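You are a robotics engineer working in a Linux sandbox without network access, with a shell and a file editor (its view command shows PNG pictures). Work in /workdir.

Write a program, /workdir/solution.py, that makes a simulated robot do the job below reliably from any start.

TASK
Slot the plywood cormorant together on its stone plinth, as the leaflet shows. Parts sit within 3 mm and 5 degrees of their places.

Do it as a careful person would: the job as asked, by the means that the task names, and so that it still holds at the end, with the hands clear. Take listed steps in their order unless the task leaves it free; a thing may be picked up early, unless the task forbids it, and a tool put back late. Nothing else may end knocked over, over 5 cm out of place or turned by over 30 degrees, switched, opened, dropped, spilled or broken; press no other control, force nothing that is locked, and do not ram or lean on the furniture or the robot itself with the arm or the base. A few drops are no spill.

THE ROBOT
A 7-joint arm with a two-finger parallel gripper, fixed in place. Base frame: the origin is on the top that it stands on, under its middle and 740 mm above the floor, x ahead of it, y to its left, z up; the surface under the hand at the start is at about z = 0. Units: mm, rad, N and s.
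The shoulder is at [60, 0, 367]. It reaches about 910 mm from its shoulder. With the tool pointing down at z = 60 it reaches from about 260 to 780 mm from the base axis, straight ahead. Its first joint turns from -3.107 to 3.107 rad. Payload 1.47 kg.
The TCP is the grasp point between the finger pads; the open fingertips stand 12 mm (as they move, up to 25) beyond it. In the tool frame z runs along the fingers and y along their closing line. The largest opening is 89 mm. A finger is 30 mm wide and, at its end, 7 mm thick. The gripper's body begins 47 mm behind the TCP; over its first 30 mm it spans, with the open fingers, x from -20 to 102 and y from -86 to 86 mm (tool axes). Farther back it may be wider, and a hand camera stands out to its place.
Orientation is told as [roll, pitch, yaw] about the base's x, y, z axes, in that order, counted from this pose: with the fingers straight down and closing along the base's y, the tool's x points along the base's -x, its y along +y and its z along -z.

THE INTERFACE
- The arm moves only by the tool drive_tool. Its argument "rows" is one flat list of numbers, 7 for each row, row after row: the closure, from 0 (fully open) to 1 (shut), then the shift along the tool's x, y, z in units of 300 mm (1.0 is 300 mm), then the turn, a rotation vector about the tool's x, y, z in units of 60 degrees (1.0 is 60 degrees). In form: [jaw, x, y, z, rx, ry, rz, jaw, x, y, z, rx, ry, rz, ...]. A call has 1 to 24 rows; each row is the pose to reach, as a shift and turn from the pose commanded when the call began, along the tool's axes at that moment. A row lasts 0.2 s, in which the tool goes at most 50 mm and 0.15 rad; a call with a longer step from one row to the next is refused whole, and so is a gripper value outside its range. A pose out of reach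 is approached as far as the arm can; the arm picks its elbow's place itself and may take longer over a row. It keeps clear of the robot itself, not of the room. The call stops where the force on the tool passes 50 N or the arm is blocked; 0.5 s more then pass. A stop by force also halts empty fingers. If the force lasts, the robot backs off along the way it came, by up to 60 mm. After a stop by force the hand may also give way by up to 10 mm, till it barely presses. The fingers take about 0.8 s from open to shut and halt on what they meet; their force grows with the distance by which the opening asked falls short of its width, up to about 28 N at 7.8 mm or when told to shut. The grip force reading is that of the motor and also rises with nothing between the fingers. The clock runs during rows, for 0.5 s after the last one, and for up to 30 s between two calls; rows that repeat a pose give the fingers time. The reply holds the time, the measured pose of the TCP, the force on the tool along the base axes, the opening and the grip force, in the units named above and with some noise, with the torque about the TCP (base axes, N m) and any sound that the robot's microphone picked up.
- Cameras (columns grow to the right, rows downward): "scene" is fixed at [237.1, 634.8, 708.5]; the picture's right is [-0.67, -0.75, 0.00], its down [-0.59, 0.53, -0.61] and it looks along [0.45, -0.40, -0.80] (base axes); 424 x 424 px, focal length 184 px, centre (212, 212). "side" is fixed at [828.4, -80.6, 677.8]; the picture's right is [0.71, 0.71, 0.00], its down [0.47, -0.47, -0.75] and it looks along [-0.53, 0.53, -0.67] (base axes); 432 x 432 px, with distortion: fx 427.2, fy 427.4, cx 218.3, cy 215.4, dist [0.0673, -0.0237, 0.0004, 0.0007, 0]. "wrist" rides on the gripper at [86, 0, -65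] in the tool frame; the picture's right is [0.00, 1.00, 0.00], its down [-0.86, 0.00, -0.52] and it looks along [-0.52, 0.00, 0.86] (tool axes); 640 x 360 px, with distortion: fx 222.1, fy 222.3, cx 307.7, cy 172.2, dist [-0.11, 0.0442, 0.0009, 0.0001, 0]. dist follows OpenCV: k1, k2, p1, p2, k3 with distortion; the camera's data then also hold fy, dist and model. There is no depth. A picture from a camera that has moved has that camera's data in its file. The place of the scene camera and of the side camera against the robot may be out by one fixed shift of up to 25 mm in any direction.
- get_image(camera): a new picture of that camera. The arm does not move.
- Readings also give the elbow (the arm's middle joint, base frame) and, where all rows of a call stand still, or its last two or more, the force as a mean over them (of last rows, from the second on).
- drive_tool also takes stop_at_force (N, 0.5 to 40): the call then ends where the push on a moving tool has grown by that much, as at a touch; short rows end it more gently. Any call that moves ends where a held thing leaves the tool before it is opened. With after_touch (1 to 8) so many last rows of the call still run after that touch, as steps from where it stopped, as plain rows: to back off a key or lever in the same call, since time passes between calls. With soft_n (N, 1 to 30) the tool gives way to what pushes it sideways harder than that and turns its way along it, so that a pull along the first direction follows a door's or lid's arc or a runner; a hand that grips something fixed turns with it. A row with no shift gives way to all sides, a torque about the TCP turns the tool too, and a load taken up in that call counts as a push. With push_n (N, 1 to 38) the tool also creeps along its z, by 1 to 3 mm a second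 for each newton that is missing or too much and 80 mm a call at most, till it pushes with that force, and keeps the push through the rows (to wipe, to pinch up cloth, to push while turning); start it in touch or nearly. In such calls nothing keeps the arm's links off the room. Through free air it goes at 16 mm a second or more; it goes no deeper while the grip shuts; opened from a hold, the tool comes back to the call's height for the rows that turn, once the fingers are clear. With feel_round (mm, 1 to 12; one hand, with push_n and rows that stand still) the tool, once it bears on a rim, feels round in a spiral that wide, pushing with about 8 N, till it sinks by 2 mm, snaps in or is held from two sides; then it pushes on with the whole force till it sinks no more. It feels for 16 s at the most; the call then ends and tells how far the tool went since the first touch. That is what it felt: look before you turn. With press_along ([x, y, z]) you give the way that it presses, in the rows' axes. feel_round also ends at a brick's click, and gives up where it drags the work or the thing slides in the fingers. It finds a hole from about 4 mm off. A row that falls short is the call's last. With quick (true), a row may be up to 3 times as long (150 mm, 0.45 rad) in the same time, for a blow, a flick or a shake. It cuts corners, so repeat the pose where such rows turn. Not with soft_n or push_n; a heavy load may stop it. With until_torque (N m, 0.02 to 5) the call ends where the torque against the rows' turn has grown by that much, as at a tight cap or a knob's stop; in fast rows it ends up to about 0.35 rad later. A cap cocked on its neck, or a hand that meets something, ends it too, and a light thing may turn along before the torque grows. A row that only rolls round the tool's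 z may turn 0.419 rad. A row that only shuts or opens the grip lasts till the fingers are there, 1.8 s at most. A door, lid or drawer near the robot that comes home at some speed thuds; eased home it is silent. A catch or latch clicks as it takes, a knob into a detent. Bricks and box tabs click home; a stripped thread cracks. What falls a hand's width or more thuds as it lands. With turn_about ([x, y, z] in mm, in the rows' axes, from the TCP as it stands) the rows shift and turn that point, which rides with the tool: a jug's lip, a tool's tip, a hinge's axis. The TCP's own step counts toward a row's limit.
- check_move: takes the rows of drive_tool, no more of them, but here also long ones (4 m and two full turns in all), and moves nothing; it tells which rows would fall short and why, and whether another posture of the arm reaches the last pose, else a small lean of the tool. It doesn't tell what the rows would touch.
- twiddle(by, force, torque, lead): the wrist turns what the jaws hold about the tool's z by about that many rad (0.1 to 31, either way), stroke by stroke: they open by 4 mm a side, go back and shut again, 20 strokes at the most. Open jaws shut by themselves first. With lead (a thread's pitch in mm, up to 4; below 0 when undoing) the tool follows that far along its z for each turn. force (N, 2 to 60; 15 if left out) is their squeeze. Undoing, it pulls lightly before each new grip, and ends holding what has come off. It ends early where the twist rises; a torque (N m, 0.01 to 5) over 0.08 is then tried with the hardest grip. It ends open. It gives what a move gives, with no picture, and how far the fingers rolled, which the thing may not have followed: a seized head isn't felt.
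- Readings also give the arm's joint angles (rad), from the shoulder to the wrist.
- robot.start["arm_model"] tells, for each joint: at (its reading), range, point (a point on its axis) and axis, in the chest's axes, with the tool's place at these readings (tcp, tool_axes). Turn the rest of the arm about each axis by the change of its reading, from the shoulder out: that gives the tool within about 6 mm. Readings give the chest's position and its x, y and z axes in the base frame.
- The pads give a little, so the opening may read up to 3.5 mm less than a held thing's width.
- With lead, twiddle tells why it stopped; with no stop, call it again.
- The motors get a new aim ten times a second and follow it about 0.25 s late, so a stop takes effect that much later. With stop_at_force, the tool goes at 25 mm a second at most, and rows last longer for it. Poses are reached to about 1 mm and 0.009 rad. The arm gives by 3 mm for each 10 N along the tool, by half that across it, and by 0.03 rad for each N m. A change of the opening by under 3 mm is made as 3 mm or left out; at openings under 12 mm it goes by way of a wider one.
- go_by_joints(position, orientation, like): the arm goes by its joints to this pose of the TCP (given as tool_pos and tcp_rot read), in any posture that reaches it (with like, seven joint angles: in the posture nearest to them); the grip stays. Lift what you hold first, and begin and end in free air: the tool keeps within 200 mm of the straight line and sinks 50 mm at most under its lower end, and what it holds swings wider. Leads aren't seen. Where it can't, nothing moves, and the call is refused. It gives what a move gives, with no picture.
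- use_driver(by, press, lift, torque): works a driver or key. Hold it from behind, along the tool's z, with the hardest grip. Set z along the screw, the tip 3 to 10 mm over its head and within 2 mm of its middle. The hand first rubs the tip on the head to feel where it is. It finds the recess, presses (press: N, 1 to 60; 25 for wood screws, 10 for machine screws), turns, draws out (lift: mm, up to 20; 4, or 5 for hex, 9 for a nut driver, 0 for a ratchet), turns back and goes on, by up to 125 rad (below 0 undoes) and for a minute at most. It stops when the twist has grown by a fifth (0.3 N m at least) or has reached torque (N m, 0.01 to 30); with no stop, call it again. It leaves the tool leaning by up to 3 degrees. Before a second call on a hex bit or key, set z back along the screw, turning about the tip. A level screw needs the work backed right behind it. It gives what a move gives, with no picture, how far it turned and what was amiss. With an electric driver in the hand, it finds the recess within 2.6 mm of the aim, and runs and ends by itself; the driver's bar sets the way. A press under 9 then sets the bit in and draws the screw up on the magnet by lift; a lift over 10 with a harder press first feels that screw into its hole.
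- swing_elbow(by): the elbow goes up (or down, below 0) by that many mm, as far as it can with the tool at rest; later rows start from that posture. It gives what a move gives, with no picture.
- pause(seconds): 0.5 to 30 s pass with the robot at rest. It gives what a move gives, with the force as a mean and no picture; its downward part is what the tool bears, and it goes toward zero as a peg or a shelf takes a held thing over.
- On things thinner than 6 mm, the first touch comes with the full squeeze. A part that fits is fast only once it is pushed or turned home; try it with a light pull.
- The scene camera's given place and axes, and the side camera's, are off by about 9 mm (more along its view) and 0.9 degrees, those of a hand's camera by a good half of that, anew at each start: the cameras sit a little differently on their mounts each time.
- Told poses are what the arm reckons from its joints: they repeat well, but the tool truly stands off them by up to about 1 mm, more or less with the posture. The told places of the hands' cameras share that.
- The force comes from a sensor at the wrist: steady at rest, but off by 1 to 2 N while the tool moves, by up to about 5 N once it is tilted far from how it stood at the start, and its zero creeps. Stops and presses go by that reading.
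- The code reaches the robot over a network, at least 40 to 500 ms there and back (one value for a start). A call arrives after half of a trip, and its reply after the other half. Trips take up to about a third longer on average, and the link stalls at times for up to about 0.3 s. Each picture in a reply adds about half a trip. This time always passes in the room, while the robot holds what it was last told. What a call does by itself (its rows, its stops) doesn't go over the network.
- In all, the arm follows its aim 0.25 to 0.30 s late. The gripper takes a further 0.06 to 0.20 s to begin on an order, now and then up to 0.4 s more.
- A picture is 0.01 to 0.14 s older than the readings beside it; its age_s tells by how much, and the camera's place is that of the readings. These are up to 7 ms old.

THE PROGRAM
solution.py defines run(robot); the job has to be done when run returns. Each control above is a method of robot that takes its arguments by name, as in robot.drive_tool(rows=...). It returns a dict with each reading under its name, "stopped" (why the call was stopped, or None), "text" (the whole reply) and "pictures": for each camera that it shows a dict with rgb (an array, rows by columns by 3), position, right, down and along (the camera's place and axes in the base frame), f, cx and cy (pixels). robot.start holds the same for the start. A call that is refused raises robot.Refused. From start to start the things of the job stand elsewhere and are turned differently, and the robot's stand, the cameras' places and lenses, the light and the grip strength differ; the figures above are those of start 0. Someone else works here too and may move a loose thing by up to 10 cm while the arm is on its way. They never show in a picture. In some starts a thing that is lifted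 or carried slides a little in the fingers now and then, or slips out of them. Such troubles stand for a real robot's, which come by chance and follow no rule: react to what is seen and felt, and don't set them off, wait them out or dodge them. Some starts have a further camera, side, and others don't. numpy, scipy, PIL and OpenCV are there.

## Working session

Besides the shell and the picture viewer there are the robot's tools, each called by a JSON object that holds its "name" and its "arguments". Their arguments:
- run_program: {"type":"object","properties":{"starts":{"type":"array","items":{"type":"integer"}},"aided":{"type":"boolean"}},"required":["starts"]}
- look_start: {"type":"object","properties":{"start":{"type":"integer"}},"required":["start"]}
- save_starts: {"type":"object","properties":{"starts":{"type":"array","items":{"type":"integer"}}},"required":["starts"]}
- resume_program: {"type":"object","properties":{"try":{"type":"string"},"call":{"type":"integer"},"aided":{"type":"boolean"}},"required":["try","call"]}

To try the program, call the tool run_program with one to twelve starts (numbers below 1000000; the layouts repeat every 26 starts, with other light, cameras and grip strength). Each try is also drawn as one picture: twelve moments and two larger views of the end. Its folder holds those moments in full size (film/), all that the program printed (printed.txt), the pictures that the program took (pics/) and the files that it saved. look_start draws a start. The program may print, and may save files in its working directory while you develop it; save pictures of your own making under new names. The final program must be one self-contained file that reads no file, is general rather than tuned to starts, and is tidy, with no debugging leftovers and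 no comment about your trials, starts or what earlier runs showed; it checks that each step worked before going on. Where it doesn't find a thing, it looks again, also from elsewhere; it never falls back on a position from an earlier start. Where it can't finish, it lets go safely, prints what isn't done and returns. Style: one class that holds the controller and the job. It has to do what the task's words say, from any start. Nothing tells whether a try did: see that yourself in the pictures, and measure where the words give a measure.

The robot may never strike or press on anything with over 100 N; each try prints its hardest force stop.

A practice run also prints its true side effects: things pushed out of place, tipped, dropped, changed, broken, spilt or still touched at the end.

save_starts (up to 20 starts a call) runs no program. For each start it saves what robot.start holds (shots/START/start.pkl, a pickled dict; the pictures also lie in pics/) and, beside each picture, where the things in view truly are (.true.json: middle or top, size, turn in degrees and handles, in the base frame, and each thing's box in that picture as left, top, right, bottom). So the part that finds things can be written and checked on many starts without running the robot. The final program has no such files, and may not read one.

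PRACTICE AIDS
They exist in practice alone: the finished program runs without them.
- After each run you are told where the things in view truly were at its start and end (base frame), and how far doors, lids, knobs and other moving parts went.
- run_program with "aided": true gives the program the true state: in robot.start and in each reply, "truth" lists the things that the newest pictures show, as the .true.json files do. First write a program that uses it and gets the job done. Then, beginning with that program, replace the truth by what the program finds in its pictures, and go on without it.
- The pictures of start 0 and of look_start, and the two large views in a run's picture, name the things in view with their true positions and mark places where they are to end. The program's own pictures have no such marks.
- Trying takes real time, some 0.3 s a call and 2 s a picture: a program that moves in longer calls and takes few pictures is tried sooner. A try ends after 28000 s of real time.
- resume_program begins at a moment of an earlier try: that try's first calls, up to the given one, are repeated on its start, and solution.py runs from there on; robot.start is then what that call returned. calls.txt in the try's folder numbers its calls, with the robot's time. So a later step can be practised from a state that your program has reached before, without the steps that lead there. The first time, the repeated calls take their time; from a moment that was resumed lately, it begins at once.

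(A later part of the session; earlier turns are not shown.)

{"name": "run_program", "arguments": {"starts": [1,3,4,6,9,10,12,14,16,17,22,23], "aided": true}}

```text
start 1: the program ran to its end; ended at 2651 s after 1014 calls; force stops 0; side effects: none; picture: runs/030_start1/film.png
truly, at the start (base frame, mm): cormorant body section middle [235.0, 265.0, 95.0], turned -180.0 degrees; plywood rib middle [525.0, 490.0, 31.0], turned 180.0 degrees; plywood rib middle [525.0, 415.0, 37.0], turned 180.0 degrees; plywood rib middle [630.0, 415.0, 40.0], turned 180.0 degrees; plywood rib middle [525.0, 340.0, 38.0], turned 180.0 degrees; plywood rib middle [630.0, 490.0, 33.0], turned -180.0 degrees; tail fan middle [630.0, 340.0, 38.0], turned 180.0 degrees; plywood wing middle [98.0, 415.0, 58.0], turned 180.0 degrees; plywood wing middle [88.0, 340.0, 58.0], turned 180.0 degrees; plywood wave middle [90.0, 490.0, 30.0], turned -180.0 degrees; cormorant leaflet middle [392.0, 39.0, 133.0], turned -161.0 degrees; sculpture board middle [330.0, 380.0, 12.0], turned 180.0 degrees; stone plinth middle [330.0, 416.0, 27.0], turned 180.0 degrees
truly, at the end (base frame, mm): cormorant body section middle [326.0, 410.0, 107.0], turned 180.0 degrees; plywood rib middle [-329.0, 475.0, 18.0], turned -176.0 degrees; plywood rib middle [365.0, 410.0, 104.0], turned -90.0 degrees; plywood rib middle [338.0, 410.0, 104.0], turned 90.0 degrees; plywood rib middle [311.0, 410.0, 104.0], turned -90.0 degrees; plywood rib middle [284.0, 410.0, 104.0], turned 87.0 degrees; tail fan middle [630.0, 340.0, 38.0], turned -180.0 degrees; plywood wing middle [98.0, 415.0, 58.0], turned -180.0 degrees; plywood wing middle [88.0, 340.0, 58.0], turned -180.0 degrees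; plywood wave middle [330.0, 452.0, 50.0], turned -180.0 degrees
CAP ['red']
!orange part slipped out of fingers DRAG edge>board90 edge>board90 edge>foot0 !DROP brown edge>foot0 !brown part slipped out of fingers !brown part is not where it seemed  !brown part is not where it seemed  !brown part is not where it seemed  !brown part is not where it seemed  !brown part is not where it seemed  !brown part is not where it seemed  !brown part is not where it seemed  !brown part is not where it seemed  !brown part is not where it seemed  !brown part is not where it seemed  !brown part is not where it seemed  !brown part is not where it seemed  !brown part is not where it seemed  !brown part is not where it seemed  !brown part is not where it seemed  !brown part is not where it seemed  !brown part is not where it seemed  !brown part is not where it seemed  !brown part is not where it seemed  !brown part is not where it seemed  !brown part is not where it seemed  !brown part is not where it seemed  !brown part is not where it seemed  !brown part is not where it seemed  !brown part is not where it seemed  !brown part is not where it seemed 
t 2650.3 pics 289 real 5163 cpu 1334 jams 0

start 3: the program ran to its end; ended at 2649 s after 832 calls; force stops 0; side effects: none; picture: runs/030_start3/film.png
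truly, at the start (base frame, mm): cormorant body section middle [235.0, 265.0, 95.0], turned -180.0 degrees; plywood rib middle [525.0, 490.0, 31.0], turned 180.0 degrees; plywood rib middle [525.0, 415.0, 37.0], turned 180.0 degrees; plywood rib middle [630.0, 415.0, 40.0], turned 180.0 degrees; plywood rib middle [525.0, 340.0, 38.0], turned 180.0 degrees; plywood rib middle [630.0, 490.0, 33.0], turned -180.0 degrees; tail fan middle [630.0, 340.0, 38.0], turned 180.0 degrees; plywood wing middle [98.0, 415.0, 58.0], turned 180.0 degrees; plywood wing middle [88.0, 340.0, 58.0], turned 180.0 degrees; plywood wave middle [90.0, 490.0, 30.0], turned -180.0 degrees; cormorant leaflet middle [372.0, 26.0, 133.0], turned -170.0 degrees; sculpture board middle [330.0, 380.0, 12.0], turned 180.0 degrees
truly, at the end (base frame, mm): cormorant body section middle [327.0, 410.0, 107.0], turned 180.0 degrees; plywood rib middle [525.0, 490.0, 31.0], turned 180.0 degrees; plywood rib middle [525.0, 415.0, 37.0], turned 180.0 degrees; plywood rib middle [630.0, 415.0, 40.0], turned 180.0 degrees; plywood rib middle [525.0, 340.0, 38.0], turned 180.0 degrees; plywood rib middle [286.0, 439.0, 61.0], turned -31.0 degrees; tail fan middle [630.0, 340.0, 38.0], turned 180.0 degrees; plywood wing middle [98.0, 415.0, 58.0], turned 180.0 degrees; plywood wing middle [88.0, 340.0, 58.0], turned 180.0 degrees; plywood wave middle [331.0, 452.0, 50.0], turned 180.0 degrees; stone plinth middle [331.0, 417.0, 27.0], turned 180.0 degrees; sculpture board middle [330.0, 380.0, 12.0], turned 180.0 degrees
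CAP ['body']
p10 !wave part does not sit in its plac p13 !white part does not sit in its pla !white part is not where it seemed  !white part is not where it seemed  !white part is not where it seemed  !white part is not where it seemed  nodrag nodrag !white part cannot be taken from wh !white part is not where it seemed  !white part is not where it seemed  !white part is not where it seemed  !white part is not where it seemed  !white part is not where it seemed  !white part is not where it seemed  !white part is not where it seemed  !white part is not where it seemed  !white part is not where it seemed  !white part is not where it seemed  !white part is not where it seemed  !white part is not where it seemed  !white part is not where it seemed  !white part is not where it seemed  !white part is not where it seemed  !white part is not where it seemed  !white part is not where it seemed  !white part is not where it seemed  !white part is not where it seemed  !white part is not where it seemed  !white part is not where it seemed  !white part is not where it seemed  !white part is not where it seemed  !white part is not where it seemed  !white part is not where it seemed  !white part is not where it seemed  !white part is not where it seemed  !white part is not where it seemed  !white part is not where it seemed  !white part is not where it seemed  !white part is not where it seemed  !white part is not where it seemed  !white part is not where it seemed  !white part is not where it seemed  !white part is not where it seemed  !white part is not where it seemed  !white part is not where it seemed  !white part is not where it seemed  !white part is not where it seemed 
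t 2648.5 pics 249 real 5598 cpu 1681 jams 21

start 4: the program ran to its end; ended at 1274 s after 646 calls; force stops 0; side effects: none; picture: runs/030_start4/film.png
truly, at the start (base frame, mm): cormorant body section middle [354.0, -50.0, 95.0], turned 135.0 degrees; plywood rib middle [718.0, -95.0, 31.0], turned 135.0 degrees; plywood rib middle [665.0, -148.0, 37.0], turned 135.0 degrees; plywood rib middle [739.0, -222.0, 40.0], turned 135.0 degrees; plywood rib middle [612.0, -201.0, 38.0], turned 135.0 degrees; plywood rib middle [792.0, -169.0, 33.0], turned 135.0 degrees; tail fan middle [686.0, -275.0, 38.0], turned 135.0 degrees; plywood wing middle [363.0, 154.0, 58.0], turned 135.0 degrees; plywood wing middle [303.0, 108.0, 58.0], turned 135.0 degrees; plywood wave middle [410.0, 212.0, 30.0], turned 135.0 degrees; cormorant leaflet middle [288.0, -262.0, 133.0], turned 136.0 degrees; sculpture board middle [502.0, -35.0, 12.0], turned 135.0 degrees; stone plinth middle [528.0, -9.0, 27.0], turned 135.0 degrees
truly, at the end (base frame, mm): cormorant body section middle [520.0, -10.0, 107.0], turned 135.0 degrees; plywood rib middle [567.0, -57.0, 104.0], turned -135.0 degrees; plywood rib middle [548.0, -38.0, 104.0], turned -133.0 degrees; plywood rib middle [529.0, -19.0, 104.0], turned -132.0 degrees; plywood rib middle [510.0, 0.0, 104.0], turned 48.0 degrees; plywood rib middle [491.0, 19.0, 104.0], turned 45.0 degrees; tail fan middle [588.0, -79.0, 112.0], turned -136.0 degrees; plywood wing middle [548.0, -13.0, 142.0], turned 135.0 degrees; plywood wing middle [524.0, -40.0, 142.0], turned 135.0 degrees; plywood wave middle [553.0, 16.0, 50.0], turned -45.0 degrees; stone plinth middle [528.0, -9.0, 27.0], turned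 135.0 degrees; sculpture board middle [502.0, -35.0, 12.0], turned 135.0 degrees; cormorant leaflet middle [288.0, -262.0, 133.0], turned 136.0 degrees
The cormorant is complete.
!wave part slipped out of fingers !DROP brown DRAG edge>board90 !brown part slipped out of fingers edge>foot0 brown. !DROP wing1 edge>foot0 edge>foot0 REFUSED !wing1 part slipped out of fingers edge>foot0 wing1.
t 1273.9 pics 127 real 2730 cpu 374 jams 2

start 6: the program ran to its end; ended at 2093 s after 898 calls; force stops 0; side effects: none; picture: runs/030_start6/film.png
truly, at the start (base frame, mm): cormorant body section middle [265.0, 464.0, 95.0], turned 90.0 degrees; plywood rib middle [490.0, 175.0, 31.0], turned 90.0 degrees; plywood rib middle [415.0, 175.0, 37.0], turned 90.0 degrees; plywood rib middle [415.0, 70.0, 40.0], turned 90.0 degrees; plywood rib middle [340.0, 175.0, 38.0], turned 90.0 degrees; plywood rib middle [490.0, 70.0, 33.0], turned 90.0 degrees; tail fan middle [340.0, 70.0, 38.0], turned 90.0 degrees; plywood wing middle [415.0, 602.0, 58.0], turned 90.0 degrees; plywood wing middle [340.0, 612.0, 58.0], turned 90.0 degrees; plywood wave middle [490.0, 610.0, 30.0], turned 90.0 degrees; stone plinth middle [417.0, 370.0, 27.0], turned 90.0 degrees
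truly, at the end (base frame, mm): cormorant body section middle [410.0, 375.0, 107.0], turned 90.0 degrees; plywood rib middle [410.0, 309.0, 104.0], turned 0.0 degrees; plywood rib middle [410.0, 335.0, 104.0], turned -1.0 degrees; plywood rib middle [410.0, 362.0, 104.0], turned 179.0 degrees; plywood rib middle [410.0, 389.0, 104.0], turned 179.0 degrees; plywood rib middle [410.0, 416.0, 104.0], turned 180.0 degrees; tail fan middle [410.0, 278.0, 112.0], turned -180.0 degrees; plywood wing middle [428.0, 352.0, 142.0], turned 90.0 degrees; plywood wing middle [392.0, 353.0, 142.0], turned 90.0 degrees; plywood wave middle [452.0, 370.0, 50.0], turned 90.0 degrees; stone plinth middle [416.0, 370.0, 27.0], turned 90.0 degrees; sculpture board middle [380.0, 370.0, 12.0], turned 90.0 degrees
The cormorant is complete.
!DROP tail DRAG edge>foot0 !tail part slipped out of fingers edge>board90 !fingers met something beside tail  edge>board90 edge>foot0 !tail part slipped out of fingers edge>board90 edge>foot0 !fingers met something beside tail  edge>foot0 !fingers met something beside tail  edge>board90 edge>foot0 !tail part slipped out of fingers edge>board90 edge>foot0 !tail part slipped out of fingers edge>foot0 !tail part slipped out of fingers edge>board90 edge>foot0 !tail part slipped out of fingers edge>foot12 tail. !DROP wing2 face>rack5 wing2.
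t 2093.3 pics 191 real 4222 cpu 709 jams 2

start 9: the program ran to its end; ended at 2606 s after 1126 calls; force stops 0; side effects: none; picture: runs/030_start9/film.png
truly, at the start (base frame, mm): cormorant body section middle [315.0, 464.0, 95.0], turned 90.0 degrees; plywood rib middle [540.0, 175.0, 31.0], turned 90.0 degrees; plywood rib middle [465.0, 175.0, 37.0], turned 90.0 degrees; plywood rib middle [465.0, 70.0, 40.0], turned 90.0 degrees; plywood rib middle [390.0, 175.0, 38.0], turned 90.0 degrees; plywood rib middle [540.0, 70.0, 33.0], turned 90.0 degrees; tail fan middle [390.0, 70.0, 38.0], turned 90.0 degrees; plywood wing middle [465.0, 602.0, 58.0], turned 90.0 degrees; plywood wing middle [390.0, 612.0, 58.0], turned 90.0 degrees; plywood wave middle [540.0, 610.0, 30.0], turned 90.0 degrees; cormorant leaflet middle [129.0, 378.0, 133.0], turned 95.0 degrees; sculpture board middle [430.0, 370.0, 12.0], turned 90.0 degrees; stone plinth middle [467.0, 370.0, 27.0], turned 90.0 degrees
truly, at the end (base frame, mm): cormorant body section middle [460.0, 375.0, 107.0], turned 90.0 degrees; plywood rib middle [460.0, 309.0, 104.0], turned 0.0 degrees; plywood rib middle [460.0, 336.0, 104.0], turned 0.0 degrees; plywood rib middle [460.0, 363.0, 104.0], turned 0.0 degrees; plywood rib middle [460.0, 390.0, 104.0], turned 180.0 degrees; plywood rib middle [460.0, 416.0, 104.0], turned 179.0 degrees; tail fan middle [460.0, 279.0, 112.0], turned 180.0 degrees; plywood wing middle [465.0, 602.0, 58.0], turned 90.0 degrees; plywood wing middle [465.0, 115.0, 45.0], turned -90.0 degrees; plywood wave middle [502.0, 370.0, 50.0], turned 90.0 degrees; stone plinth middle [467.0, 370.0, 27.0], turned 90.0 degrees; sculpture board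 middle [430.0, 370.0, 12.0], turned 90.0 degrees
CAP ['tail']
p5 !DROP brown brown. p6 !DROP wing1 DRAG edge>rack101 face>rack101 p5 face>rack101 face>rack101 face>rack101 p4 face>rack101 face>rack101 face>rack101 face>rack101 face>rack101 face>rack101 face>rack101 face>rack101 face>rack101 face>rack101 face>rack101 p6 face>rack101 face>rack101 face>rack101 face>rack101 face>rack101 face>rack101
t 2605.5 pics 209 real 4948 cpu 712 jams 42

start 10: the program ran to its end; ended at 1040 s after 526 calls; force stops 0; side effects: none; picture: runs/030_start10/film.png
truly, at the start (base frame, mm): cormorant body section middle [215.0, 464.0, 95.0], turned 90.0 degrees; plywood rib middle [440.0, 175.0, 31.0], turned 90.0 degrees; plywood rib middle [365.0, 175.0, 37.0], turned 90.0 degrees; plywood rib middle [365.0, 70.0, 40.0], turned 90.0 degrees; plywood rib middle [290.0, 175.0, 38.0], turned 90.0 degrees; plywood rib middle [440.0, 70.0, 33.0], turned 90.0 degrees; tail fan middle [290.0, 70.0, 38.0], turned 90.0 degrees; plywood wing middle [365.0, 602.0, 58.0], turned 90.0 degrees; plywood wing middle [290.0, 612.0, 58.0], turned 90.0 degrees; plywood wave middle [440.0, 610.0, 30.0], turned 90.0 degrees; cormorant leaflet middle [-2.0, 426.0, 133.0], turned 99.0 degrees
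truly, at the end (base frame, mm): cormorant body section middle [360.0, 374.0, 107.0], turned 90.0 degrees; plywood rib middle [360.0, 308.0, 104.0], turned 0.0 degrees; plywood rib middle [360.0, 335.0, 104.0], turned 2.0 degrees; plywood rib middle [360.0, 362.0, 104.0], turned -178.0 degrees; plywood rib middle [360.0, 389.0, 104.0], turned 2.0 degrees; plywood rib middle [360.0, 416.0, 104.0], turned -180.0 degrees; tail fan middle [360.0, 278.0, 112.0], turned 0.0 degrees; plywood wing middle [342.0, 351.0, 142.0], turned 90.0 degrees; plywood wing middle [378.0, 353.0, 142.0], turned 90.0 degrees; plywood wave middle [402.0, 370.0, 50.0], turned -90.0 degrees; stone plinth middle [367.0, 370.0, 27.0], turned 90.0 degrees; sculpture board middle [330.0, 370.0, 12.0], turned 90.0 degrees
The cormorant is complete.
!DROP yellow DRAG edge>board90 edge>foot12 yellow. !DROP wing1 edge>foot0 wing1.
t 1040.4 pics 101 real 2029 cpu 250 jams 0

start 12: the program ran to its end; ended at 1448 s after 600 calls; force stops 0; side effects: none; picture: runs/030_start12/film.png
truly, at the start (base frame, mm): cormorant body section middle [265.0, 464.0, 95.0], turned 90.0 degrees; plywood rib middle [490.0, 175.0, 31.0], turned 90.0 degrees; plywood rib middle [415.0, 175.0, 37.0], turned 90.0 degrees; plywood rib middle [415.0, 70.0, 40.0], turned 90.0 degrees; plywood rib middle [340.0, 175.0, 38.0], turned 90.0 degrees; plywood rib middle [490.0, 70.0, 33.0], turned 90.0 degrees; tail fan middle [340.0, 70.0, 38.0], turned 90.0 degrees; plywood wing middle [415.0, 602.0, 58.0], turned 90.0 degrees; plywood wing middle [340.0, 612.0, 58.0], turned 90.0 degrees; plywood wave middle [490.0, 610.0, 30.0], turned 90.0 degrees; cormorant leaflet middle [21.0, 455.0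, 133.0], turned 86.0 degrees; sculpture board middle [380.0, 370.0, 12.0], turned 90.0 degrees; stone plinth middle [417.0, 370.0, 27.0], turned 90.0 degrees
truly, at the end (base frame, mm): cormorant body section middle [410.0, 374.0, 107.0], turned 90.0 degrees; plywood rib middle [410.0, 308.0, 104.0], turned -180.0 degrees; plywood rib middle [410.0, 334.0, 104.0], turned -180.0 degrees; plywood rib middle [410.0, 361.0, 104.0], turned 0.0 degrees; plywood rib middle [410.0, 388.0, 104.0], turned -180.0 degrees; plywood rib middle [410.0, 416.0, 104.0], turned 180.0 degrees; tail fan middle [410.0, 278.0, 112.0], turned 0.0 degrees; plywood wing middle [428.0, 352.0, 142.0], turned 90.0 degrees; plywood wing middle [392.0, 351.0, 142.0], turned 90.0 degrees; plywood wave middle [452.0, 370.0, 50.0], turned 90.0 degrees; stone plinth middle [417.0, 370.0, 27.0], turned 90.0 degrees; sculpture board middle [380.0, 370.0, 12.0], turned 90.0 degrees
The cormorant is complete.
!DROP body !body part is not where it seemed t !body part is not where it seemed t !body part is not where it seemed t !body part is not where it seemed t !body part is not where it seemed t DRAG edge>rack3 body. p7 !DROP wing1 edge>foot0 wing1.
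t 1448.0 pics 140 real 3480 cpu 741 jams 10

start 14: the program ran to its end; ended at 1490 s after 643 calls; force stops 0; side effects: none; picture: runs/030_start14/film.png
truly, at the start (base frame, mm): cormorant body section middle [285.0, 215.0, 95.0], turned -180.0 degrees; plywood rib middle [575.0, 440.0, 31.0], turned 180.0 degrees; plywood rib middle [575.0, 365.0, 37.0], turned 180.0 degrees; plywood rib middle [680.0, 365.0, 40.0], turned 180.0 degrees; plywood rib middle [575.0, 290.0, 38.0], turned 180.0 degrees; plywood rib middle [680.0, 440.0, 33.0], turned -180.0 degrees; tail fan middle [680.0, 290.0, 38.0], turned 180.0 degrees; plywood wing middle [148.0, 365.0, 58.0], turned 180.0 degrees; plywood wing middle [138.0, 290.0, 58.0], turned 180.0 degrees; plywood wave middle [140.0, 440.0, 30.0], turned -180.0 degrees; cormorant leaflet middle [427.0, -6.0, 133.0], turned -164.0 degrees; sculpture board middle [380.0, 330.0, 12.0], turned 180.0 degrees; stone plinth middle [380.0, 366.0, 27.0], turned 180.0 degrees
truly, at the end (base frame, mm): cormorant body section middle [376.0, 360.0, 107.0], turned 180.0 degrees; plywood rib middle [443.0, 360.0, 104.0], turned 91.0 degrees; plywood rib middle [416.0, 360.0, 104.0], turned -90.0 degrees; plywood rib middle [389.0, 360.0, 104.0], turned -90.0 degrees; plywood rib middle [362.0, 360.0, 104.0], turned 90.0 degrees; plywood rib middle [335.0, 361.0, 104.0], turned 90.0 degrees; tail fan middle [473.0, 360.0, 112.0], turned -90.0 degrees; plywood wing middle [399.0, 379.0, 142.0], turned 180.0 degrees; plywood wing middle [399.0, 342.0, 142.0], turned -180.0 degrees; plywood wave middle [380.0, 402.0, 50.0], turned -180.0 degrees; stone plinth middle [381.0, 367.0, 27.0], turned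 180.0 degrees; sculpture board middle [380.0, 330.0, 12.0], turned 180.0 degrees
The cormorant is complete.
p12 !wave part does not go in p7 !DROP body DRAG edge>rack3 p7 p5 body. p9 !DROP wing1 edge>foot0 wing1.
t 1490.2 pics 100 real 2815 cpu 272 jams 41

start 16: the program ran to its end; ended at 1206 s after 522 calls; force stops 0; side effects: none; picture: runs/030_start16/film.png
truly, at the start (base frame, mm): cormorant body section middle [315.0, 464.0, 95.0], turned 90.0 degrees; plywood rib middle [540.0, 175.0, 31.0], turned 90.0 degrees; plywood rib middle [465.0, 175.0, 37.0], turned 90.0 degrees; plywood rib middle [465.0, 70.0, 40.0], turned 90.0 degrees; plywood rib middle [390.0, 175.0, 38.0], turned 90.0 degrees; plywood rib middle [540.0, 70.0, 33.0], turned 90.0 degrees; tail fan middle [390.0, 70.0, 38.0], turned 90.0 degrees; plywood wing middle [465.0, 602.0, 58.0], turned 90.0 degrees; plywood wing middle [390.0, 612.0, 58.0], turned 90.0 degrees; plywood wave middle [540.0, 610.0, 30.0], turned 90.0 degrees; cormorant leaflet middle [136.0, 360.0, 133.0], turned 88.0 degrees; etching press drive gear middle [-122.0, 750.0, 70.0], turned to 0.0 degrees (shut 0.0, open 360.0)
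truly, at the end (base frame, mm): cormorant body section middle [460.0, 375.0, 107.0], turned 90.0 degrees; plywood rib middle [460.0, 308.0, 104.0], turned -180.0 degrees; plywood rib middle [460.0, 335.0, 104.0], turned -180.0 degrees; plywood rib middle [460.0, 363.0, 104.0], turned -180.0 degrees; plywood rib middle [460.0, 389.0, 104.0], turned -180.0 degrees; plywood rib middle [460.0, 416.0, 104.0], turned -180.0 degrees; tail fan middle [460.0, 278.0, 112.0], turned 0.0 degrees; plywood wing middle [442.0, 352.0, 142.0], turned 90.0 degrees; plywood wing middle [478.0, 353.0, 142.0], turned 90.0 degrees; plywood wave middle [502.0, 370.0, 50.0], turned 90.0 degrees; stone plinth middle [467.0, 370.0, 27.0], turned 90.0 degrees; sculpture board middle [430.0, 370.0, 12.0], turned 90.0 degrees; cormorant leaflet middle [136.0, 360.0, 133.0], turned 88.0 degrees
truly, parts that move: etching press drive gear turns from 0 (shut) to 360 (open) degrees: 0 at the start, 0 to 0 on the way, 0 at the end
The cormorant is complete.
!DROP brown DRAG edge>board90 edge>foot12 brown. !DROP wing2 edge>board90 !wing2 part slipped out of fingers edge>foot0 wing2.
t 1205.5 pics 110 real 2532 cpu 326 jams 0

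start 17: the program ran to its end; ended at 2635 s after 941 calls; force stops 0; side effects: none; picture: runs/030_start17/film.png
truly, at the start (base frame, mm): cormorant body section middle [235.0, 265.0, 95.0], turned -180.0 degrees; plywood rib middle [525.0, 490.0, 31.0], turned 180.0 degrees; plywood rib middle [525.0, 415.0, 37.0], turned 180.0 degrees; plywood rib middle [630.0, 415.0, 40.0], turned 180.0 degrees; plywood rib middle [525.0, 340.0, 38.0], turned 180.0 degrees; plywood rib middle [630.0, 490.0, 33.0], turned -180.0 degrees; tail fan middle [630.0, 340.0, 38.0], turned 180.0 degrees; plywood wing middle [98.0, 415.0, 58.0], turned 180.0 degrees; plywood wing middle [88.0, 340.0, 58.0], turned 180.0 degrees; plywood wave middle [90.0, 490.0, 30.0], turned -180.0 degrees; sculpture board middle [330.0, 380.0, 12.0], turned 180.0 degrees; stone plinth middle [330.0, 416.0, 27.0], turned 180.0 degrees; cormorant leaflet middle [634.0, -97.0, 133.0], turned 150.0 degrees
truly, at the end (base frame, mm): cormorant body section middle [326.0, 409.0, 107.0], turned -180.0 degrees; plywood rib middle [525.0, 490.0, 31.0], turned 180.0 degrees; plywood rib middle [525.0, 415.0, 37.0], turned 180.0 degrees; plywood rib middle [630.0, 415.0, 40.0], turned 180.0 degrees; plywood rib middle [525.0, 340.0, 38.0], turned 180.0 degrees; plywood rib middle [318.0, 431.0, 58.0], turned 179.0 degrees; tail fan middle [630.0, 340.0, 38.0], turned 180.0 degrees; plywood wing middle [98.0, 415.0, 58.0], turned 180.0 degrees; plywood wing middle [88.0, 340.0, 58.0], turned 180.0 degrees; plywood wave middle [330.0, 452.0, 50.0], turned 0.0 degrees; stone plinth middle [330.0, 417.0, 27.0], turned 180.0 degrees; sculpture board middle [330.0, 380.0, 12.0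], turned 180.0 degrees
CAP ['body']
p4 p13 !white part does not sit in its pla !white part is not where it seemed  !white part is not where it seemed  !white part is not where it seemed  !white part is not where it seemed  !white part is not where it seemed  nodrag nodrag !white part cannot be taken from wh !white part is not where it seemed  !white part is not where it seemed  !white part is not where it seemed  !white part is not where it seemed  !white part is not where it seemed  !white part is not where it seemed  nodrag !white part cannot be taken from wh !white part is not where it seemed  !white part is not where it seemed  !white part is not where it seemed  !white part is not where it seemed  !white part is not where it seemed  !white part is not where it seemed  nodrag !white part cannot be taken from wh !white part is not where it seemed  !white part is not where it seemed  nodrag !white part cannot be taken from wh !fingers missed white part !white part is not where it seemed  nodrag !white part cannot be taken from wh nodrag !white part cannot be taken from wh nodrag !white part cannot be taken from wh nodrag !white part cannot be taken from wh !white part is not where it seemed  !white part is not where it seemed  !white part is not where it seemed  edge>board90 !fingers missed white part !white part is not where it seemed  !white part is not where it seemed  !white part is not where it seemed  !white part is not where it seemed  !white part is not where it seemed  !white part is not where it seemed  nodrag !white part cannot be taken from wh
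t 2634.9 pics 264 real 7720 cpu 3479 jams 15

start 22: the program ran to its end; ended at 889 s after 467 calls; force stops 0; side effects: none; picture: runs/030_start22/film.png
truly, at the start (base frame, mm): cormorant body section middle [354.0, -50.0, 95.0], turned 135.0 degrees; plywood rib middle [718.0, -95.0, 31.0], turned 135.0 degrees; plywood rib middle [665.0, -148.0, 37.0], turned 135.0 degrees; plywood rib middle [739.0, -222.0, 40.0], turned 135.0 degrees; plywood rib middle [612.0, -201.0, 38.0], turned 135.0 degrees; plywood rib middle [792.0, -169.0, 33.0], turned 135.0 degrees; tail fan middle [686.0, -275.0, 38.0], turned 135.0 degrees; plywood wing middle [363.0, 154.0, 58.0], turned 135.0 degrees; plywood wing middle [303.0, 108.0, 58.0], turned 135.0 degrees; plywood wave middle [410.0, 212.0, 30.0], turned 135.0 degrees; cormorant leaflet middle [299.0, -227.0, 133.0], turned 134.0 degrees; stone plinth middle [528.0, -9.0, 27.0], turned 135.0 degrees; sculpture board middle [502.0, -35.0, 12.0], turned 135.0 degrees
truly, at the end (base frame, mm): cormorant body section middle [520.0, -10.0, 107.0], turned 135.0 degrees; plywood rib middle [567.0, -57.0, 104.0], turned 45.0 degrees; plywood rib middle [548.0, -38.0, 104.0], turned 45.0 degrees; plywood rib middle [529.0, -19.0, 104.0], turned 45.0 degrees; plywood rib middle [510.0, 0.0, 104.0], turned -135.0 degrees; plywood rib middle [491.0, 19.0, 104.0], turned -135.0 degrees; tail fan middle [588.0, -79.0, 112.0], turned 45.0 degrees; plywood wing middle [549.0, -14.0, 142.0], turned 135.0 degrees; plywood wing middle [523.0, -39.0, 142.0], turned 135.0 degrees; plywood wave middle [553.0, 16.0, 50.0], turned -45.0 degrees; stone plinth middle [528.0, -9.0, 27.0], turned 135.0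 degrees; sculpture board middle [502.0, -35.0, 12.0], turned 135.0 degrees; cormorant leaflet middle [299.0, -227.0, 133.0], turned 134.0 degrees
The cormorant is complete.
p10 !wave part does not sit in its plac !DROP body body. !DROP wing2 wing2.
t 888.6 pics 94 real 1757 cpu 174 jams 9

start 23: the program ran to its end; ended at 1233 s after 548 calls; force stops 0; side effects: none; picture: runs/030_start23/film.png
truly, at the start (base frame, mm): cormorant body section middle [235.0, 265.0, 95.0], turned -180.0 degrees; plywood rib middle [525.0, 490.0, 31.0], turned 180.0 degrees; plywood rib middle [525.0, 415.0, 37.0], turned 180.0 degrees; plywood rib middle [630.0, 415.0, 40.0], turned 180.0 degrees; plywood rib middle [525.0, 340.0, 38.0], turned 180.0 degrees; plywood rib middle [630.0, 490.0, 33.0], turned -180.0 degrees; tail fan middle [630.0, 340.0, 38.0], turned 180.0 degrees; plywood wing middle [98.0, 415.0, 58.0], turned 180.0 degrees; plywood wing middle [88.0, 340.0, 58.0], turned 180.0 degrees; plywood wave middle [90.0, 490.0, 30.0], turned -180.0 degrees; stone plinth middle [330.0, 416.0, 27.0], turned 180.0 degrees; sculpture board middle [330.0, 380.0, 12.0], turned 180.0 degrees
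truly, at the end (base frame, mm): cormorant body section middle [325.0, 410.0, 107.0], turned -180.0 degrees; plywood rib middle [392.0, 410.0, 104.0], turned -90.0 degrees; plywood rib middle [365.0, 410.0, 104.0], turned 90.0 degrees; plywood rib middle [338.0, 410.0, 104.0], turned 90.0 degrees; plywood rib middle [311.0, 410.0, 104.0], turned -90.0 degrees; plywood rib middle [284.0, 410.0, 104.0], turned 92.0 degrees; tail fan middle [422.0, 410.0, 112.0], turned 90.0 degrees; plywood wing middle [348.0, 428.0, 142.0], turned -180.0 degrees; plywood wing middle [348.0, 392.0, 142.0], turned 180.0 degrees; plywood wave middle [330.0, 452.0, 50.0], turned 180.0 degrees; stone plinth middle [330.0, 416.0, 27.0], turned -180.0 degrees; sculpture board middle [330.0, 380.0, 12.0], turned 180.0 degrees
The cormorant is complete.
!DROP yellow yellow. !brown part slipped out of fingers !DROP wing2 DRAG face>rack5 !wing2 part slipped out of fingers edge>rack30 wing2.
t 1233.3 pics 111 real 2467 cpu 305 jams 0
```

```bash
cd /workdir; for r in 3 17; do echo == $r; grep -v "swing" runs/030_start$r/full.txt | awk '/survey/{n++} n<1{print}' | cut -c1-170 | sed -n '1,2p;/mount/,$p' | tail -n +3 | grep -v "fit white 1 \[.*,.*,.*\]" | head -95; done
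```

```text
== 3
47 mount [-0.1  1.5  0.2 -0.2  0.  -0.6] ground 13.6 missing []
90    fit wave 1 [11, 12] [ 1.   0.9 -0.2  0.4 -0.1 -0.2] 0.99
90    fit wave 1 [11, 12] [ 1.   0.8 -0.1  0.   0.  -0.1] 0.99
90 located wave [0.4 0.  0. ] tilt 0 est tilt 0 lean 0 [-240.4  109.    13.4]
90 plan wave rise 0.0 [-0.   0.  44.7  0.  -0.   0. ] cpu 0.1
108 picked wave 6.1 [-0.1 -0.5  0.2] tilt 1
113    fit plinth 1 [13] [ 0.1 -1.1  0.   0.   0.  -0.1] 0.77
122 peck 3.3 rise 0.0 at [-0.3  0.8] [0.2 0.6 0.7] tilt 3 
127 peck 3.2 rise 0.0 at [-0.3  0.6] [ 0.2 -0.   0.8] tilt 3 
131 peck 3.1 rise 0.0 at [-0.2  0.7] [ 0.  -0.2  0.9] tilt 3 
135 peck 3.1 rise 0.0 at [-0.2  0.7] [1.  0.8 0.9] tilt 3  R
140 peck 3.1 rise 0.0 at [-0.2  0.7] [1.  0.7 0.9] tilt 3 
144 peck 3.0 rise 0.0 at [0.3 0.7] [0.6 0.9 1. ] tilt 3  R
148 peck 2.9 rise 0.0 at [0.2 0.7] [0.6 0.8 1.1] tilt 3 
152 peck 2.3 rise 0.0 at [-0.8  0.6] [0.6 0.8 0.7] tilt 2 
157 peck 2.6 rise 0.0 at [0.2 0.8] [0.8 0.7 0.4] tilt 3 
163 peck 3.3 rise 0.0 at [1.3 0.6] [0.8 0.9 0.7] tilt 3  R
178    fit plinth 1 [14, 15] [-0.1  0.5 -0.1  0.   0.   0.1] 0.87
178    fit wave 1 [14, 15] [-0.5 -0.2  3.1 -0.3  3.   0.1] 1.00
181    fit plinth 1 [14, 15, 16] [-0.5  0.  -0.1  0.   0.  -0. ] 0.84
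181    fit wave 1 [14, 15, 16] [-0.4  0.   3.7 -0.4  3.2  0. ] 1.00
185    fit plinth 1 [14, 15, 16, 17] [-0.1  0.  -0.2  0.   0.  -0. ] 0.86
185    fit wave 1 [14, 15, 16, 17] [-0.4 -0.1  3.6 -0.3  3.1  0. ] 0.98
188    fit plinth 1 5 [-0.1 -0.  -0.1  0.   0.  -0. ] 0.87
188    fit wave 1 5 [-0.5  0.   3.8 -0.2  3.   0. ] 0.94
193    fit plinth 1 6 [ 0.1  0.  -0.1  0.   0.  -0. ] 0.84
193    fit wave 1 6 [-0.6 -0.1  4.  -0.3  3.1  0. ] 0.95
193 INSPECT wave False [0.1 0.5 4. ] tilt 3
193 SETBACK the wave part does not sit in its place
200    fit plinth 1 [20, 21] [ 0.1  0.3 -0.5  0.   0.   0. ] 0.87
200    fit wave 1 [20, 21] [-0.6 -0.2  3.8  0.2  3.3 -0. ] 1.00
204    fit plinth 1 [20, 21, 22] [-0.2 -0.  -0.5  0.   0.  -0. ] 0.89
204    fit wave 1 [20, 21, 22] [-0.5 -0.4  3.7 -0.4  3.3  0. ] 0.97
207    fit plinth 1 [20, 21, 22, 23] [ 0.  -0.1 -0.4  0.   0.  -0. ] 0.87
207    fit wave 1 [20, 21, 22, 23] [-0.6 -0.3  3.5 -0.7  3.3  0.1] 0.97
215    fit plinth 1 5 [ 0.1  0.  -0.4  0.   0.  -0. ] 0.85
215    fit wave 1 5 [-0.6 -0.5  3.8 -1.1  3.2  0.1] 0.95
221    fit plinth 1 6 [-0.   0.  -0.4  0.   0.   0. ] 0.86
221    fit wave 1 6 [-0.6 -0.5  3.9 -1.1  3.1  0.1] 0.94
221 INSPECT wave False [0.1 0.5 4. ] tilt 3
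246    fit wave 1 6 [-0.6 -0.4  4.  -1.1  3.   0.1] 0.93
246    fit wave 1 6 [-2.6  4.   7.   1.6 -8.8 -4.9] 0.07
246    fit wave 1 6 [-6.3  6.5  0.1  0.   0.  -0.8] 0.04
246    fit wave 1 6 [-2.5  4.4  7.2  1.7 -8.5 -5.2] 0.07
246    fit wave 1 6 [-5.8  6.7  0.   0.   0.  -1.1] 0.04
246    fit wave 1 6 [ 0.6  1.1  0.   4.6  0.5 -0.4] 0.93
246    fit wave 1 6 [ -1.8  -1.3  -1.8 -10.3  -2.2   1.7] 0.14
246    fit wave 1 6 [  0.   0.   0.   0. -20.  -0.] 0.94
246    fit wave 1 6 [ -0.7  -1.7  -0.6  -0.4 -13.2  -6.9] 0.08
246    fit wave 1 6 [-0.9 -1.1 -0.2 -3.3  2.6  0.3] 0.12
246    fit wave 1 6 [ -0.9  -1.2  -0.7  -3.5 -16.5  -0.8] 0.12
246    fit wave 1 6 [ -1.8  -0.8  -2.4  -3.2  15.6 -12.2] 0.04
246    fit wave 1 6 [-8.5 -0.1 -0.6  0.8 32.5  1. ] 0.14
246    fit wave 1 6 [-0.2 -1.3 -5.1  7.3 14.2  0.6] 0.14
246    fit wave 1 6 [ 0.3  0.2  0.1  1.8 16.3 -0.5] 0.37
246    fit wave 1 6 [ 0.1  0.1  2.2  0.  -0.2 -0. ] 0.47
246    fit wave 1 6 [  0.1   0.    0.    0.4 -16.9   0. ] 0.37
246    fit wave 1 6 [ -0.9  -1.5  -5.1   6.6 -17.8  -0. ] 0.14
246    fit wave 1 6 [  9.4   0.2  -1.6  -0.1 -25.2   3.7] 0.13
246    fit wave 1 6 [  3.3  -1.9  -0.8   0.6 -15.2  10.4] 0.06
246    fit wave 1 6 [ 1.  -1.3 -0.6 -4.2 15.9  3.2] 0.12
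246    fit wave 1 6 [ 1.  -1.5 -0.2 -5.2 -3.1  2.7] 0.12
246    fit wave 1 6 [-2.4  1.6  0.9  2.4 18.3 -8.5] 0.18
246    fit wave 1 6 [-0.1 -0.   0.  -0.  20.   0. ] 0.92
246 located wave [ 0.4  0.8 -0. ] tilt 3 est tilt 3 lean 1 [ 1.2 71.3 37.5]
246 plan wave rise 0.0 [-0.   0.  44.7  0.  -0.   0. ] cpu 0.1
281 picked wave 6.1 [ 0.   0.6 -0.1] tilt 4
283    fit plinth 1 [32] [ 0.  -0.4  0.   0.   0.  -0. ] 0.87
291 peck 0.2 rise 0.0 at [ 0.3 -0.3] [-0.2  0.8 -0.2] tilt 1 
305    fit plinth 1 [33, 34] [0.5 0.3 0.1 0.  0.  0. ] 0.94
305    fit wave 1 [33, 34] [-0.  -0.5 -0.3 -1.4 -0.3  0.2] 0.97
305 INSPECT wave True [0.1 0.5 0. ] tilt 0
312    fit body 1 [35, 36] [-0.7  0.1 -1.5  0.   0.2  0. ] 0.76
312    fit body 1 [35, 36] [-0.7  0.1 -1.5  0.   0.  -0. ] 0.76
312 located body [ 0.4  0.1 -0.1] tilt 0 est tilt 0 lean 0 [ -99.1 -116.5   75.7]
312 plan body rise 0.0 [  5.    0.  102.7   0.   -0.    0. ] cpu 0.1
329 picked body 6.1 [0.5 1.  0.1] tilt 0
333    fit plinth 2 [37] [-0.   0.1  0.   0.   0.  -0. ] 0.98
340 peck 0.6 rise 0.0 at [-0.8 -0.8] [ 0.7  1.  -0.7] tilt 0 
356    fit plinth 2 [38, 39] [-0.  -0.7 -1.1  0.   0.   0.2] 0.85
356    fit body 1 [38, 39] [ 0.9  0.2 -0.8 -0.4 -0.3 -0.1] 0.72
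356 INSPECT body True [ 0.3  0.5 -0.2] tilt 0
364    fit white 1 [40, 41] [-0.9 -0.2 -0.  -1.1 -0.1  0.4] 0.90
364    fit white 1 [40, 41] [-0.8 -0.1  0.2  0.   0.   0.4] 0.88
364 located white [ 1.2 -0.3 -0.5] tilt 0 est tilt 0 lean 0 [299.9 108.8  21.4]
364 plan white rise 0.0 [ 28.8  -0.   41.4  25.1   0.  178.2] cpu 0.5
382 picked white 6.1 [ 2.2 -0.1 -7.8] tilt 22
388    fit body 1 [42] [-0.1 -0.   0.   0.   0.  -0. ] 0.72
398 peck 29.3 rise 0.0 at [0.2 0.2] [ 1.2  0.  -7.4] tilt 22 
404 peck 29.7 rise 0.0 at [1.2 0. ] [ 1.4  0.1 -7.6] tilt 22 
410 peck 29.3 rise 0.0 at [-1.4 -0.3] [ 1.9  0.5 -7.3] tilt 21 
417 peck 28.9 rise 0.0 at [-0.2  2.5] [ 1.6 -0.3 -7. ] tilt 21 
424 peck 30.2 rise 0.0 at [-0.2 -1.2] [ 1.8  0.4 -7.1] tilt 22 
430 peck 29.4 rise 0.0 at [ 2.8 -0.6] [ 1.7 -0.2 -7.5] tilt 21 
438 peck 29.2 rise 0.0 at [-2.7 -0.4] [ 1.3  0.5 -6.9] tilt 22 
== 17
46 mount [-1.5  6.8  7.  -0.1  0.1  0.5] ground 12.2 missing []
87    fit wave 1 [11, 12] [ 0.3  0.3  0.7  0.  -0.1 -0. ] 0.99
87    fit wave 1 [11, 12] [ 0.3  0.3  0.7  0.   0.  -0. ] 0.99
87 located wave [ 0.4 -0.6  0. ] tilt 0 est tilt 0 lean 0 [-240.4  109.6   13.4]
87 plan wave rise 0.0 [-0.   0.  44.7  0.  -0.   0. ] cpu 0.1
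100 picked wave 6.1 [-0.   0.2  0.2] tilt 0
111    fit plinth 1 [13] [-0.1 -0.3  0.   0.   0.   0.1] 0.67
119 peck 3.2 rise 0.0 at [ 1.5 -0.7] [-1.5  0.1  0.8] tilt 3 
124 peck 3.2 rise 0.0 at [ 1.3 -0.5] [-2.3  0.   0.8] tilt 3  R
128 peck 3.0 rise 0.0 at [ 1.7 -0.5] [-1.6  0.   0. ] tilt 3  R
132 peck 2.9 rise 0.0 at [ 1.9 -0.6] [-1.7  0.2  0.1] tilt 3  R
144    fit plinth 1 [14, 15] [ 0.2 -0.2  0.3  0.   0.  -0. ] 0.98
144    fit wave 1 [14, 15] [-0.2 -0.3  0.8 -0.2  0.2 -0.1] 0.97
144 INSPECT wave True [0.1 0.5 0. ] tilt 0
151    fit body 1 [16, 17] [-0.4 -0.8  0.7  0.1  0.4  0.1] 0.75
151    fit body 1 [16, 17] [-0.3 -0.6  0.2  0.   0.  -0. ] 0.77
151 located body [-1.4  1.1 -0.1] tilt 0 est tilt 0 lean 0 [-100.  -115.4   75.7]
151 plan body rise 0.0 [  5.    0.  102.7   0.   -0.    0. ] cpu 0.1
168 picked body 6.1 [-1.   0.3  0.6] tilt 0
172    fit plinth 2 [18] [-0.  -0.3  0.   0.   0.  -0.1] 0.97
179 peck 0.1 rise 0.0 at [ 0.6 -0.3] [-1.2  0.4 -0.2] tilt 0 
194    fit plinth 2 [19, 20] [ 0.2 -0.5 -0.7  0.   0.   0. ] 0.90
194    fit body 1 [19, 20] [ 0.7  0.4 -0.1  0.2 -0.3  0.1] 0.59
194 INSPECT body True [ 0.2  0.5 -0.1] tilt 0
202    fit white 1 [21, 22] [-0.7  0.7 -0.   0.5 -2.1 -0.2] 0.87
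202    fit white 1 [21, 22] [-0.7  0.6  0.1  0.   0.  -0. ] 0.85
202 located white [ 0.2  0.6 -0.5] tilt 0 est tilt 0 lean 0 [299.9 108.7  21.4]
202 plan white rise 0.0 [-28.8   0.   41.4  -0.  -16.   -0. ] cpu 0.4
216 picked white 6.1 [-1.2  0.5 -7.8] tilt 23
222    fit body 1 [23] [ 0.4 -0.   0.   0.   0.  -0. ] 0.60
231 peck 33.2 rise 0.0 at [-0.9  0.4] [ -2.5   1.  -11.2] tilt 27 
236 peck 33.2 rise 0.0 at [-1.6  0.1] [ -2.8   0.3 -11.2] tilt 27 
243 peck 33.1 rise 0.0 at [2.  0.5] [ -2.4   0.9 -11.1] tilt 27 
249 peck 33.1 rise 0.0 at [0.2 0.6] [ -2.5   0.7 -11.2] tilt 27 
255 peck 32.9 rise 0.0 at [-0.1 -0.6] [ -2.2   1.  -10.8] tilt 27 
261 peck 32.8 rise 0.0 at [ 1.  -1.9] [ -2.3   0.3 -10.7] tilt 27 
268 peck 32.7 rise 0.0 at [-1.2 -2. ] [ -2.2   0.4 -10.7] tilt 27 
274 peck 33.0 rise 0.0 at [0.5 0.6] [ -2.9   0.7 -11. ] tilt 27 
282 peck 32.3 rise 0.0 at [-0.3 -3.6] [ -2.1   1.  -10.2] tilt 27 
289 peck 32.3 rise 0.0 at [ 3.2 -2.9] [ -2.6   1.2 -10.3] tilt 27 
297 peck 32.3 rise 0.0 at [-3.9 -1.9] [ -2.5   0.4 -10.2] tilt 27 
305 peck 33.0 rise 0.0 at [ 4.9 -0.9] [ -2.3   0.3 -11. ] tilt 26 
315 peck 32.1 rise 0.0 at [ 0.3 -4.5] [ -2.6   0.9 -11.2] tilt 26 
328    fit plinth 3 [24, 25] [-0.8  1.1  0.2  0.   0.   0.1] 0.73
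328    fit body 1 [24, 25] [-0.1  0.3 -0.2 -0.6 -0.2 -0. ] 0.76
328    fit body 1 [24, 25] [-0.1  0.3 -0.2 -0.6 -0.2 -0. ] 0.76
328    fit white 1 [24, 25] [ 1.4  2.9  0.5  0.3 -0.1 -1.1] 0.05
336    fit plinth 3 [24, 25, 26] [ 0.3 -0.1 -0.2  0.   0.  -0. ] 0.82
336    fit body 1 [24, 25, 26] [-0.2  0.1  0.   0.  -0.   0. ] 0.73
336    fit body 1 [24, 25, 26] [-0.2  0.1  0.   0.  -0.   0. ] 0.72
341    fit plinth 3 [24, 25, 26, 27] [ 0.1 -0.1 -0.1  0.   0.   0. ] 0.85
341    fit body 1 [24, 25, 26, 27] [ 0.   0.1 -0.  -0.  -0.  -0. ] 0.76
341    fit body 1 [24, 25, 26, 27] [ 0.   0.1 -0.  -0.  -0.  -0. ] 0.76
345    fit plinth 3 5 [-0.  -0.2 -0.1  0.   0.  -0.1] 0.86
345    fit body 1 5 [ 0.   0.1 -0.1  0.1  0.   0. ] 0.78
345    fit body 1 5 [ 0.   0.1 -0.1  0.1  0.   0. ] 0.78
345    fit white 1 5 [ 0.7  0.6 -1.2 -0.1  0.  -0.2] 0.04
354    fit plinth 3 6 [ 0.1 -0.1 -0.   0.   0.   0. ] 0.86
354    fit body 1 6 [-0.   0.1 -0.2  0.  -0.   0. ] 0.76
354    fit body 1 6 [-0.   0.1 -0.2  0.  -0.   0. ] 0.77
354    fit white 1 6 [ 0.8  0.5 -1.3 -0.1  0.  -0.2] 0.02
354 INSPECT white False [ 20.8 -34.2 -46.3] tilt 50
354 SETBACK the white part does not sit in its place
361    fit plinth 3 [30, 31] [-0.2  0.1  0.1  0.   0.   0. ] 0.75
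361    fit body 1 [30, 31] [-0.  -0.   0.1 -0.1  0.1  0. ] 0.70
361    fit body 1 [30, 31] [-0.  -0.   0.1 -0.2  0.1 -0. ] 0.69
361    fit white 1 [30, 31] [-0.  -0.1  0.2 -0.2 -0.2 -0.3] 0.23
366    fit plinth 3 [30, 31, 32] [ 0.1 -0.1 -0.1  0.   0.  -0. ] 0.79
366    fit body 1 [30, 31, 32] [-0.1  0.   0.1 -0.1  0.  -0. ] 0.74
366    fit body 1 [30, 31, 32] [-0.1  0.   0.1 -0.1  0.  -0. ] 0.73
371    fit plinth 3 [30, 31, 32, 33] [ 0.1  0.  -0.2  0.   0.  -0. ] 0.78
371    fit body 1 [30, 31, 32, 33] [ 0.   0.   0.1  0.  -0.1  0. ] 0.71
371    fit body 1 [30, 31, 32, 33] [ 0.1  0.   0.1  0.  -0.1  0. ] 0.72
375    fit plinth 3 5 [-0.  -0.1 -0.1  0.   0.  -0. ] 0.79
375    fit body 1 5 [-0.   0.1  0.   0.1  0.   0.1] 0.70
375    fit body 1 5 [-0.   0.1  0.   0.1  0.   0.1] 0.70
375    fit white 1 5 [-1.  -1.2  2.   0.1 -0.2 -0.7] 0.19
385    fit plinth 3 6 [ 0.1 -0.  -0.1  0.   0.   0. ] 0.81
385    fit body 1 6 [-0.1  0.  -0.   0.1  0.   0. ] 0.70
385    fit body 1 6 [-0.1  0.  -0.   0.1  0.   0. ] 0.70
385    fit white 1 6 [-1.3 -1.5  2.7  0.3 -0.4 -0.7] 0.12
385 INSPECT white False [ 21.  -34.  -46.3] tilt 50
416    fit white 1 6 [-1.1 -3.5  2.2 -2.1  2.5  1.1] 0.12
416 SETBACK the white part is not where it seemed to be
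```

```bash
cd /workdir; grep -h "picked white" runs/0{19,20,26,30}_start*/full.txt -H | sed 's/runs\///; s/\/full.txt//' | cut -c1-90; echo; grep -H "picked" runs/0{20,26,30}_start*/full.txt | awk '{t=$NF; if ($4<7 && t>5 && t<60) print}' | sed 's/runs\///; s/\/full.txt//' | cut -c1-100
```

```text
019_start11:183 picked white 5.9 [-0.4 -0.6 -0.2] tilt 0
019_start12:168 picked white 6.1 [-0.2  0.3  0. ] tilt 0
019_start14:376 picked white 6.0 [0.1 0.9 0. ] tilt 0
019_start15:178 picked white 6.0 [-0.3  0.3  0.1] tilt 1
019_start18:212 picked white 6.0 [-0.   0.9  0.6] tilt 0
019_start21:171 picked white 6.0 [-0.  -0.9 -0.6] tilt 0
019_start22:206 picked white 6.1 [-0.2  1.2 -0.5] tilt 0
019_start23:288 picked white 6.1 [ 0.1 -0.9  0.4] tilt 0
019_start24:185 picked white 5.9 [0.6 1.  0.5] tilt 0
019_start24:366 picked white 5.9 [-0.5 -0.5  0.6] tilt 1
019_start24:853 picked white 45.6 [-0.2  0.5 -0.2] tilt 90
019_start24:952 picked white 45.6 [-1.2 -0.3 -0.7] tilt 90
019_start24:1011 picked white 45.6 [-0.3 -0.5 -1.6] tilt 90
019_start24:1147 picked white 45.6 [ 1.9 -0.4 -0.9] tilt 90
019_start24:1278 picked white 40.2 [ 5.2 -0.5  0.1] tilt 107
019_start24:1376 picked white 45.6 [0.5 0.  1. ] tilt 96
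019_start24:1509 picked white 46.0 [ 0.1 -0.4 -0.5] tilt 111
019_start24:1631 picked white 5.9 [ 0.1  0.3 -0.9] tilt 59
019_start24:1879 picked white 5.9 [ 0.7 -0.3 -0.6] tilt 0
019_start3:349 picked white 6.1 [-0.4  0.3 -0.1] tilt 0
019_start5:182 picked white 6.1 [-0.2 -0.1  0.2] tilt 0
019_start8:175 picked white 5.9 [ 0.1  1.3 -0.1] tilt 1
020_start13:176 picked white 6.1 [ 0.5  0.  -0.1] tilt 0
020_start14:211 picked white 6.0 [ 0.5  0.2 -0. ] tilt 1
020_start14:313 picked white 45.5 [-1.1  0.3 -0.9] tilt 90
020_start14:384 picked white 45.5 [1.5 0.1 0.4] tilt 91
020_start14:461 picked white 6.0 [ 0.2 -0.7  0.2] tilt 0
020_start15:275 picked white 6.0 [-0.7  0.1 -0.2] tilt 0
020_start16:185 picked white 6.0 [ 0.8 -0.3 -0.2] tilt 0
020_start17:191 picked white 6.1 [0.4 0.6 0. ] tilt 0
020_start2:272 picked white 6.1 [ 0.3 -0.3  0.3] tilt 0
020_start24:166 picked white 5.9 [-0.2  1.7 -0.2] tilt 0
020_start25:187 picked white 5.9 [1.2 1.6 0.6] tilt 1
020_start4:164 picked white 5.9 [ 1.2  1.5 -0.7] tilt 1
020_start7:194 picked white 6.0 [ 0.7  0.2 -0.1] tilt 0
020_start7:286 picked white 6.0 [-0.6  0.1 -0.8] tilt 38
026_start10:270 picked white 6.0 [ 0.5 -0.  -0.6] tilt 0
026_start11:213 picked white 5.9 [0.7 0.8 0.4] tilt 0
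026_start11:306 picked white 5.9 [-0.9  0.3 -0.5] tilt 61
026_start14:235 picked white 6.0 [-0.5 -1.4  0.1] tilt 0
026_start14:356 picked white 45.5 [-0.1  0.3  1.1] tilt 108
026_start14:462 picked white 45.2 [-0.3  0.5 -0.3] tilt 90
026_start14:546 picked white 6.0 [-0.9  0.4 -0.3] tilt 0
026_start16:295 picked white 6.0 [ 0.9 -0.1  0.5] tilt 0
026_start17:276 picked white 6.1 [-0.5 -0.8 -0.5] tilt 0
026_start17:390 picked white 6.1 [-0.8  0.4  1. ] tilt 166
026_start17:478 picked white 45.4 [-1.5 -1.4  0.7] tilt 164
026_start17:677 picked white 45.4 [ 1.4 -0.7  0.9] tilt 90
026_start17:733 picked white 6.1 [ 0.1 -1.   0.3] tilt 0
026_start23:434 picked white 6.1 [-0.6 -0.1  0.2] tilt 1
026_start24:1599 picked white 5.9 [-0.5 -1.4 -0.1] tilt 1
026_start3:251 picked white 6.1 [-0.4 -0.7  0.7] tilt 1
026_start4:199 picked white 5.9 [ 0.5 -1.4 -0.3] tilt 1
026_start6:337 picked white 6.0 [-0.8 -1.1  0.1] tilt 0
030_start1:183 picked white 6.0 [-0.4  1.7 -0.4] tilt 0
030_start10:178 picked white 6.0 [ 0.1  1.6 -0.3] tilt 0
030_start12:830 picked white 6.1 [-0.7  0.6  0.3] tilt 0
030_start14:775 picked white 6.0 [-0.  -0.7 -0.4] tilt 0
030_start16:187 picked white 6.0 [-0.4 -0.6  0.6] tilt 0
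030_start17:216 picked white 6.1 [-1.2  0.5 -7.8] tilt 23
030_start22:397 picked white 6.1 [ 0.6 -1.5  0.6] tilt 2
030_start23:198 picked white 6.1 [ 0.3 -0.1  0.4] tilt 0
030_start3:382 picked white 6.1 [ 2.2 -0.1 -7.8] tilt 22
030_start4:190 picked white 5.9 [ 0.5 -1.5  0.8] tilt 1
030_start6:180 picked white 6.0 [ 0.1 -1.2  0.1] tilt 1
030_start9:166 picked white 6.0 [ 0.7 -1.6  0.2] tilt 1

020_start13:939 picked wing2 6.1 [-0.5  2.3  0.3] tilt 6
020_start24:663 picked brown 5.9 [-0.3  0.1  0.1] tilt 36
020_start25:617 picked brown 5.9 [-1.4 -0.5 -0.1] tilt 43
020_start4:425 picked orange 5.9 [-0.   1.4 -0.8] tilt 51
020_start7:286 picked white 6.0 [-0.6  0.1 -0.8] tilt 38
030_start12:1417 picked wing2 6.1 [0.  0.4 0.5] tilt 7
030_start14:1453 picked wing2 6.0 [-0.1 -1.6  0.4] tilt 7
030_start17:216 picked white 6.1 [-1.2  0.5 -7.8] tilt 23
030_start23:343 picked yellow 6.1 [-0.3  0.6 -0.8] tilt 28
030_start23:982 picked wing2 6.1 [-1.   2.4  0.5] tilt 13
030_start3:382 picked white 6.1 [ 2.2 -0.1 -7.8] tilt 22
030_start4:1243 picked wing2 5.9 [ 0.4  2.7 -1.1] tilt 6
```

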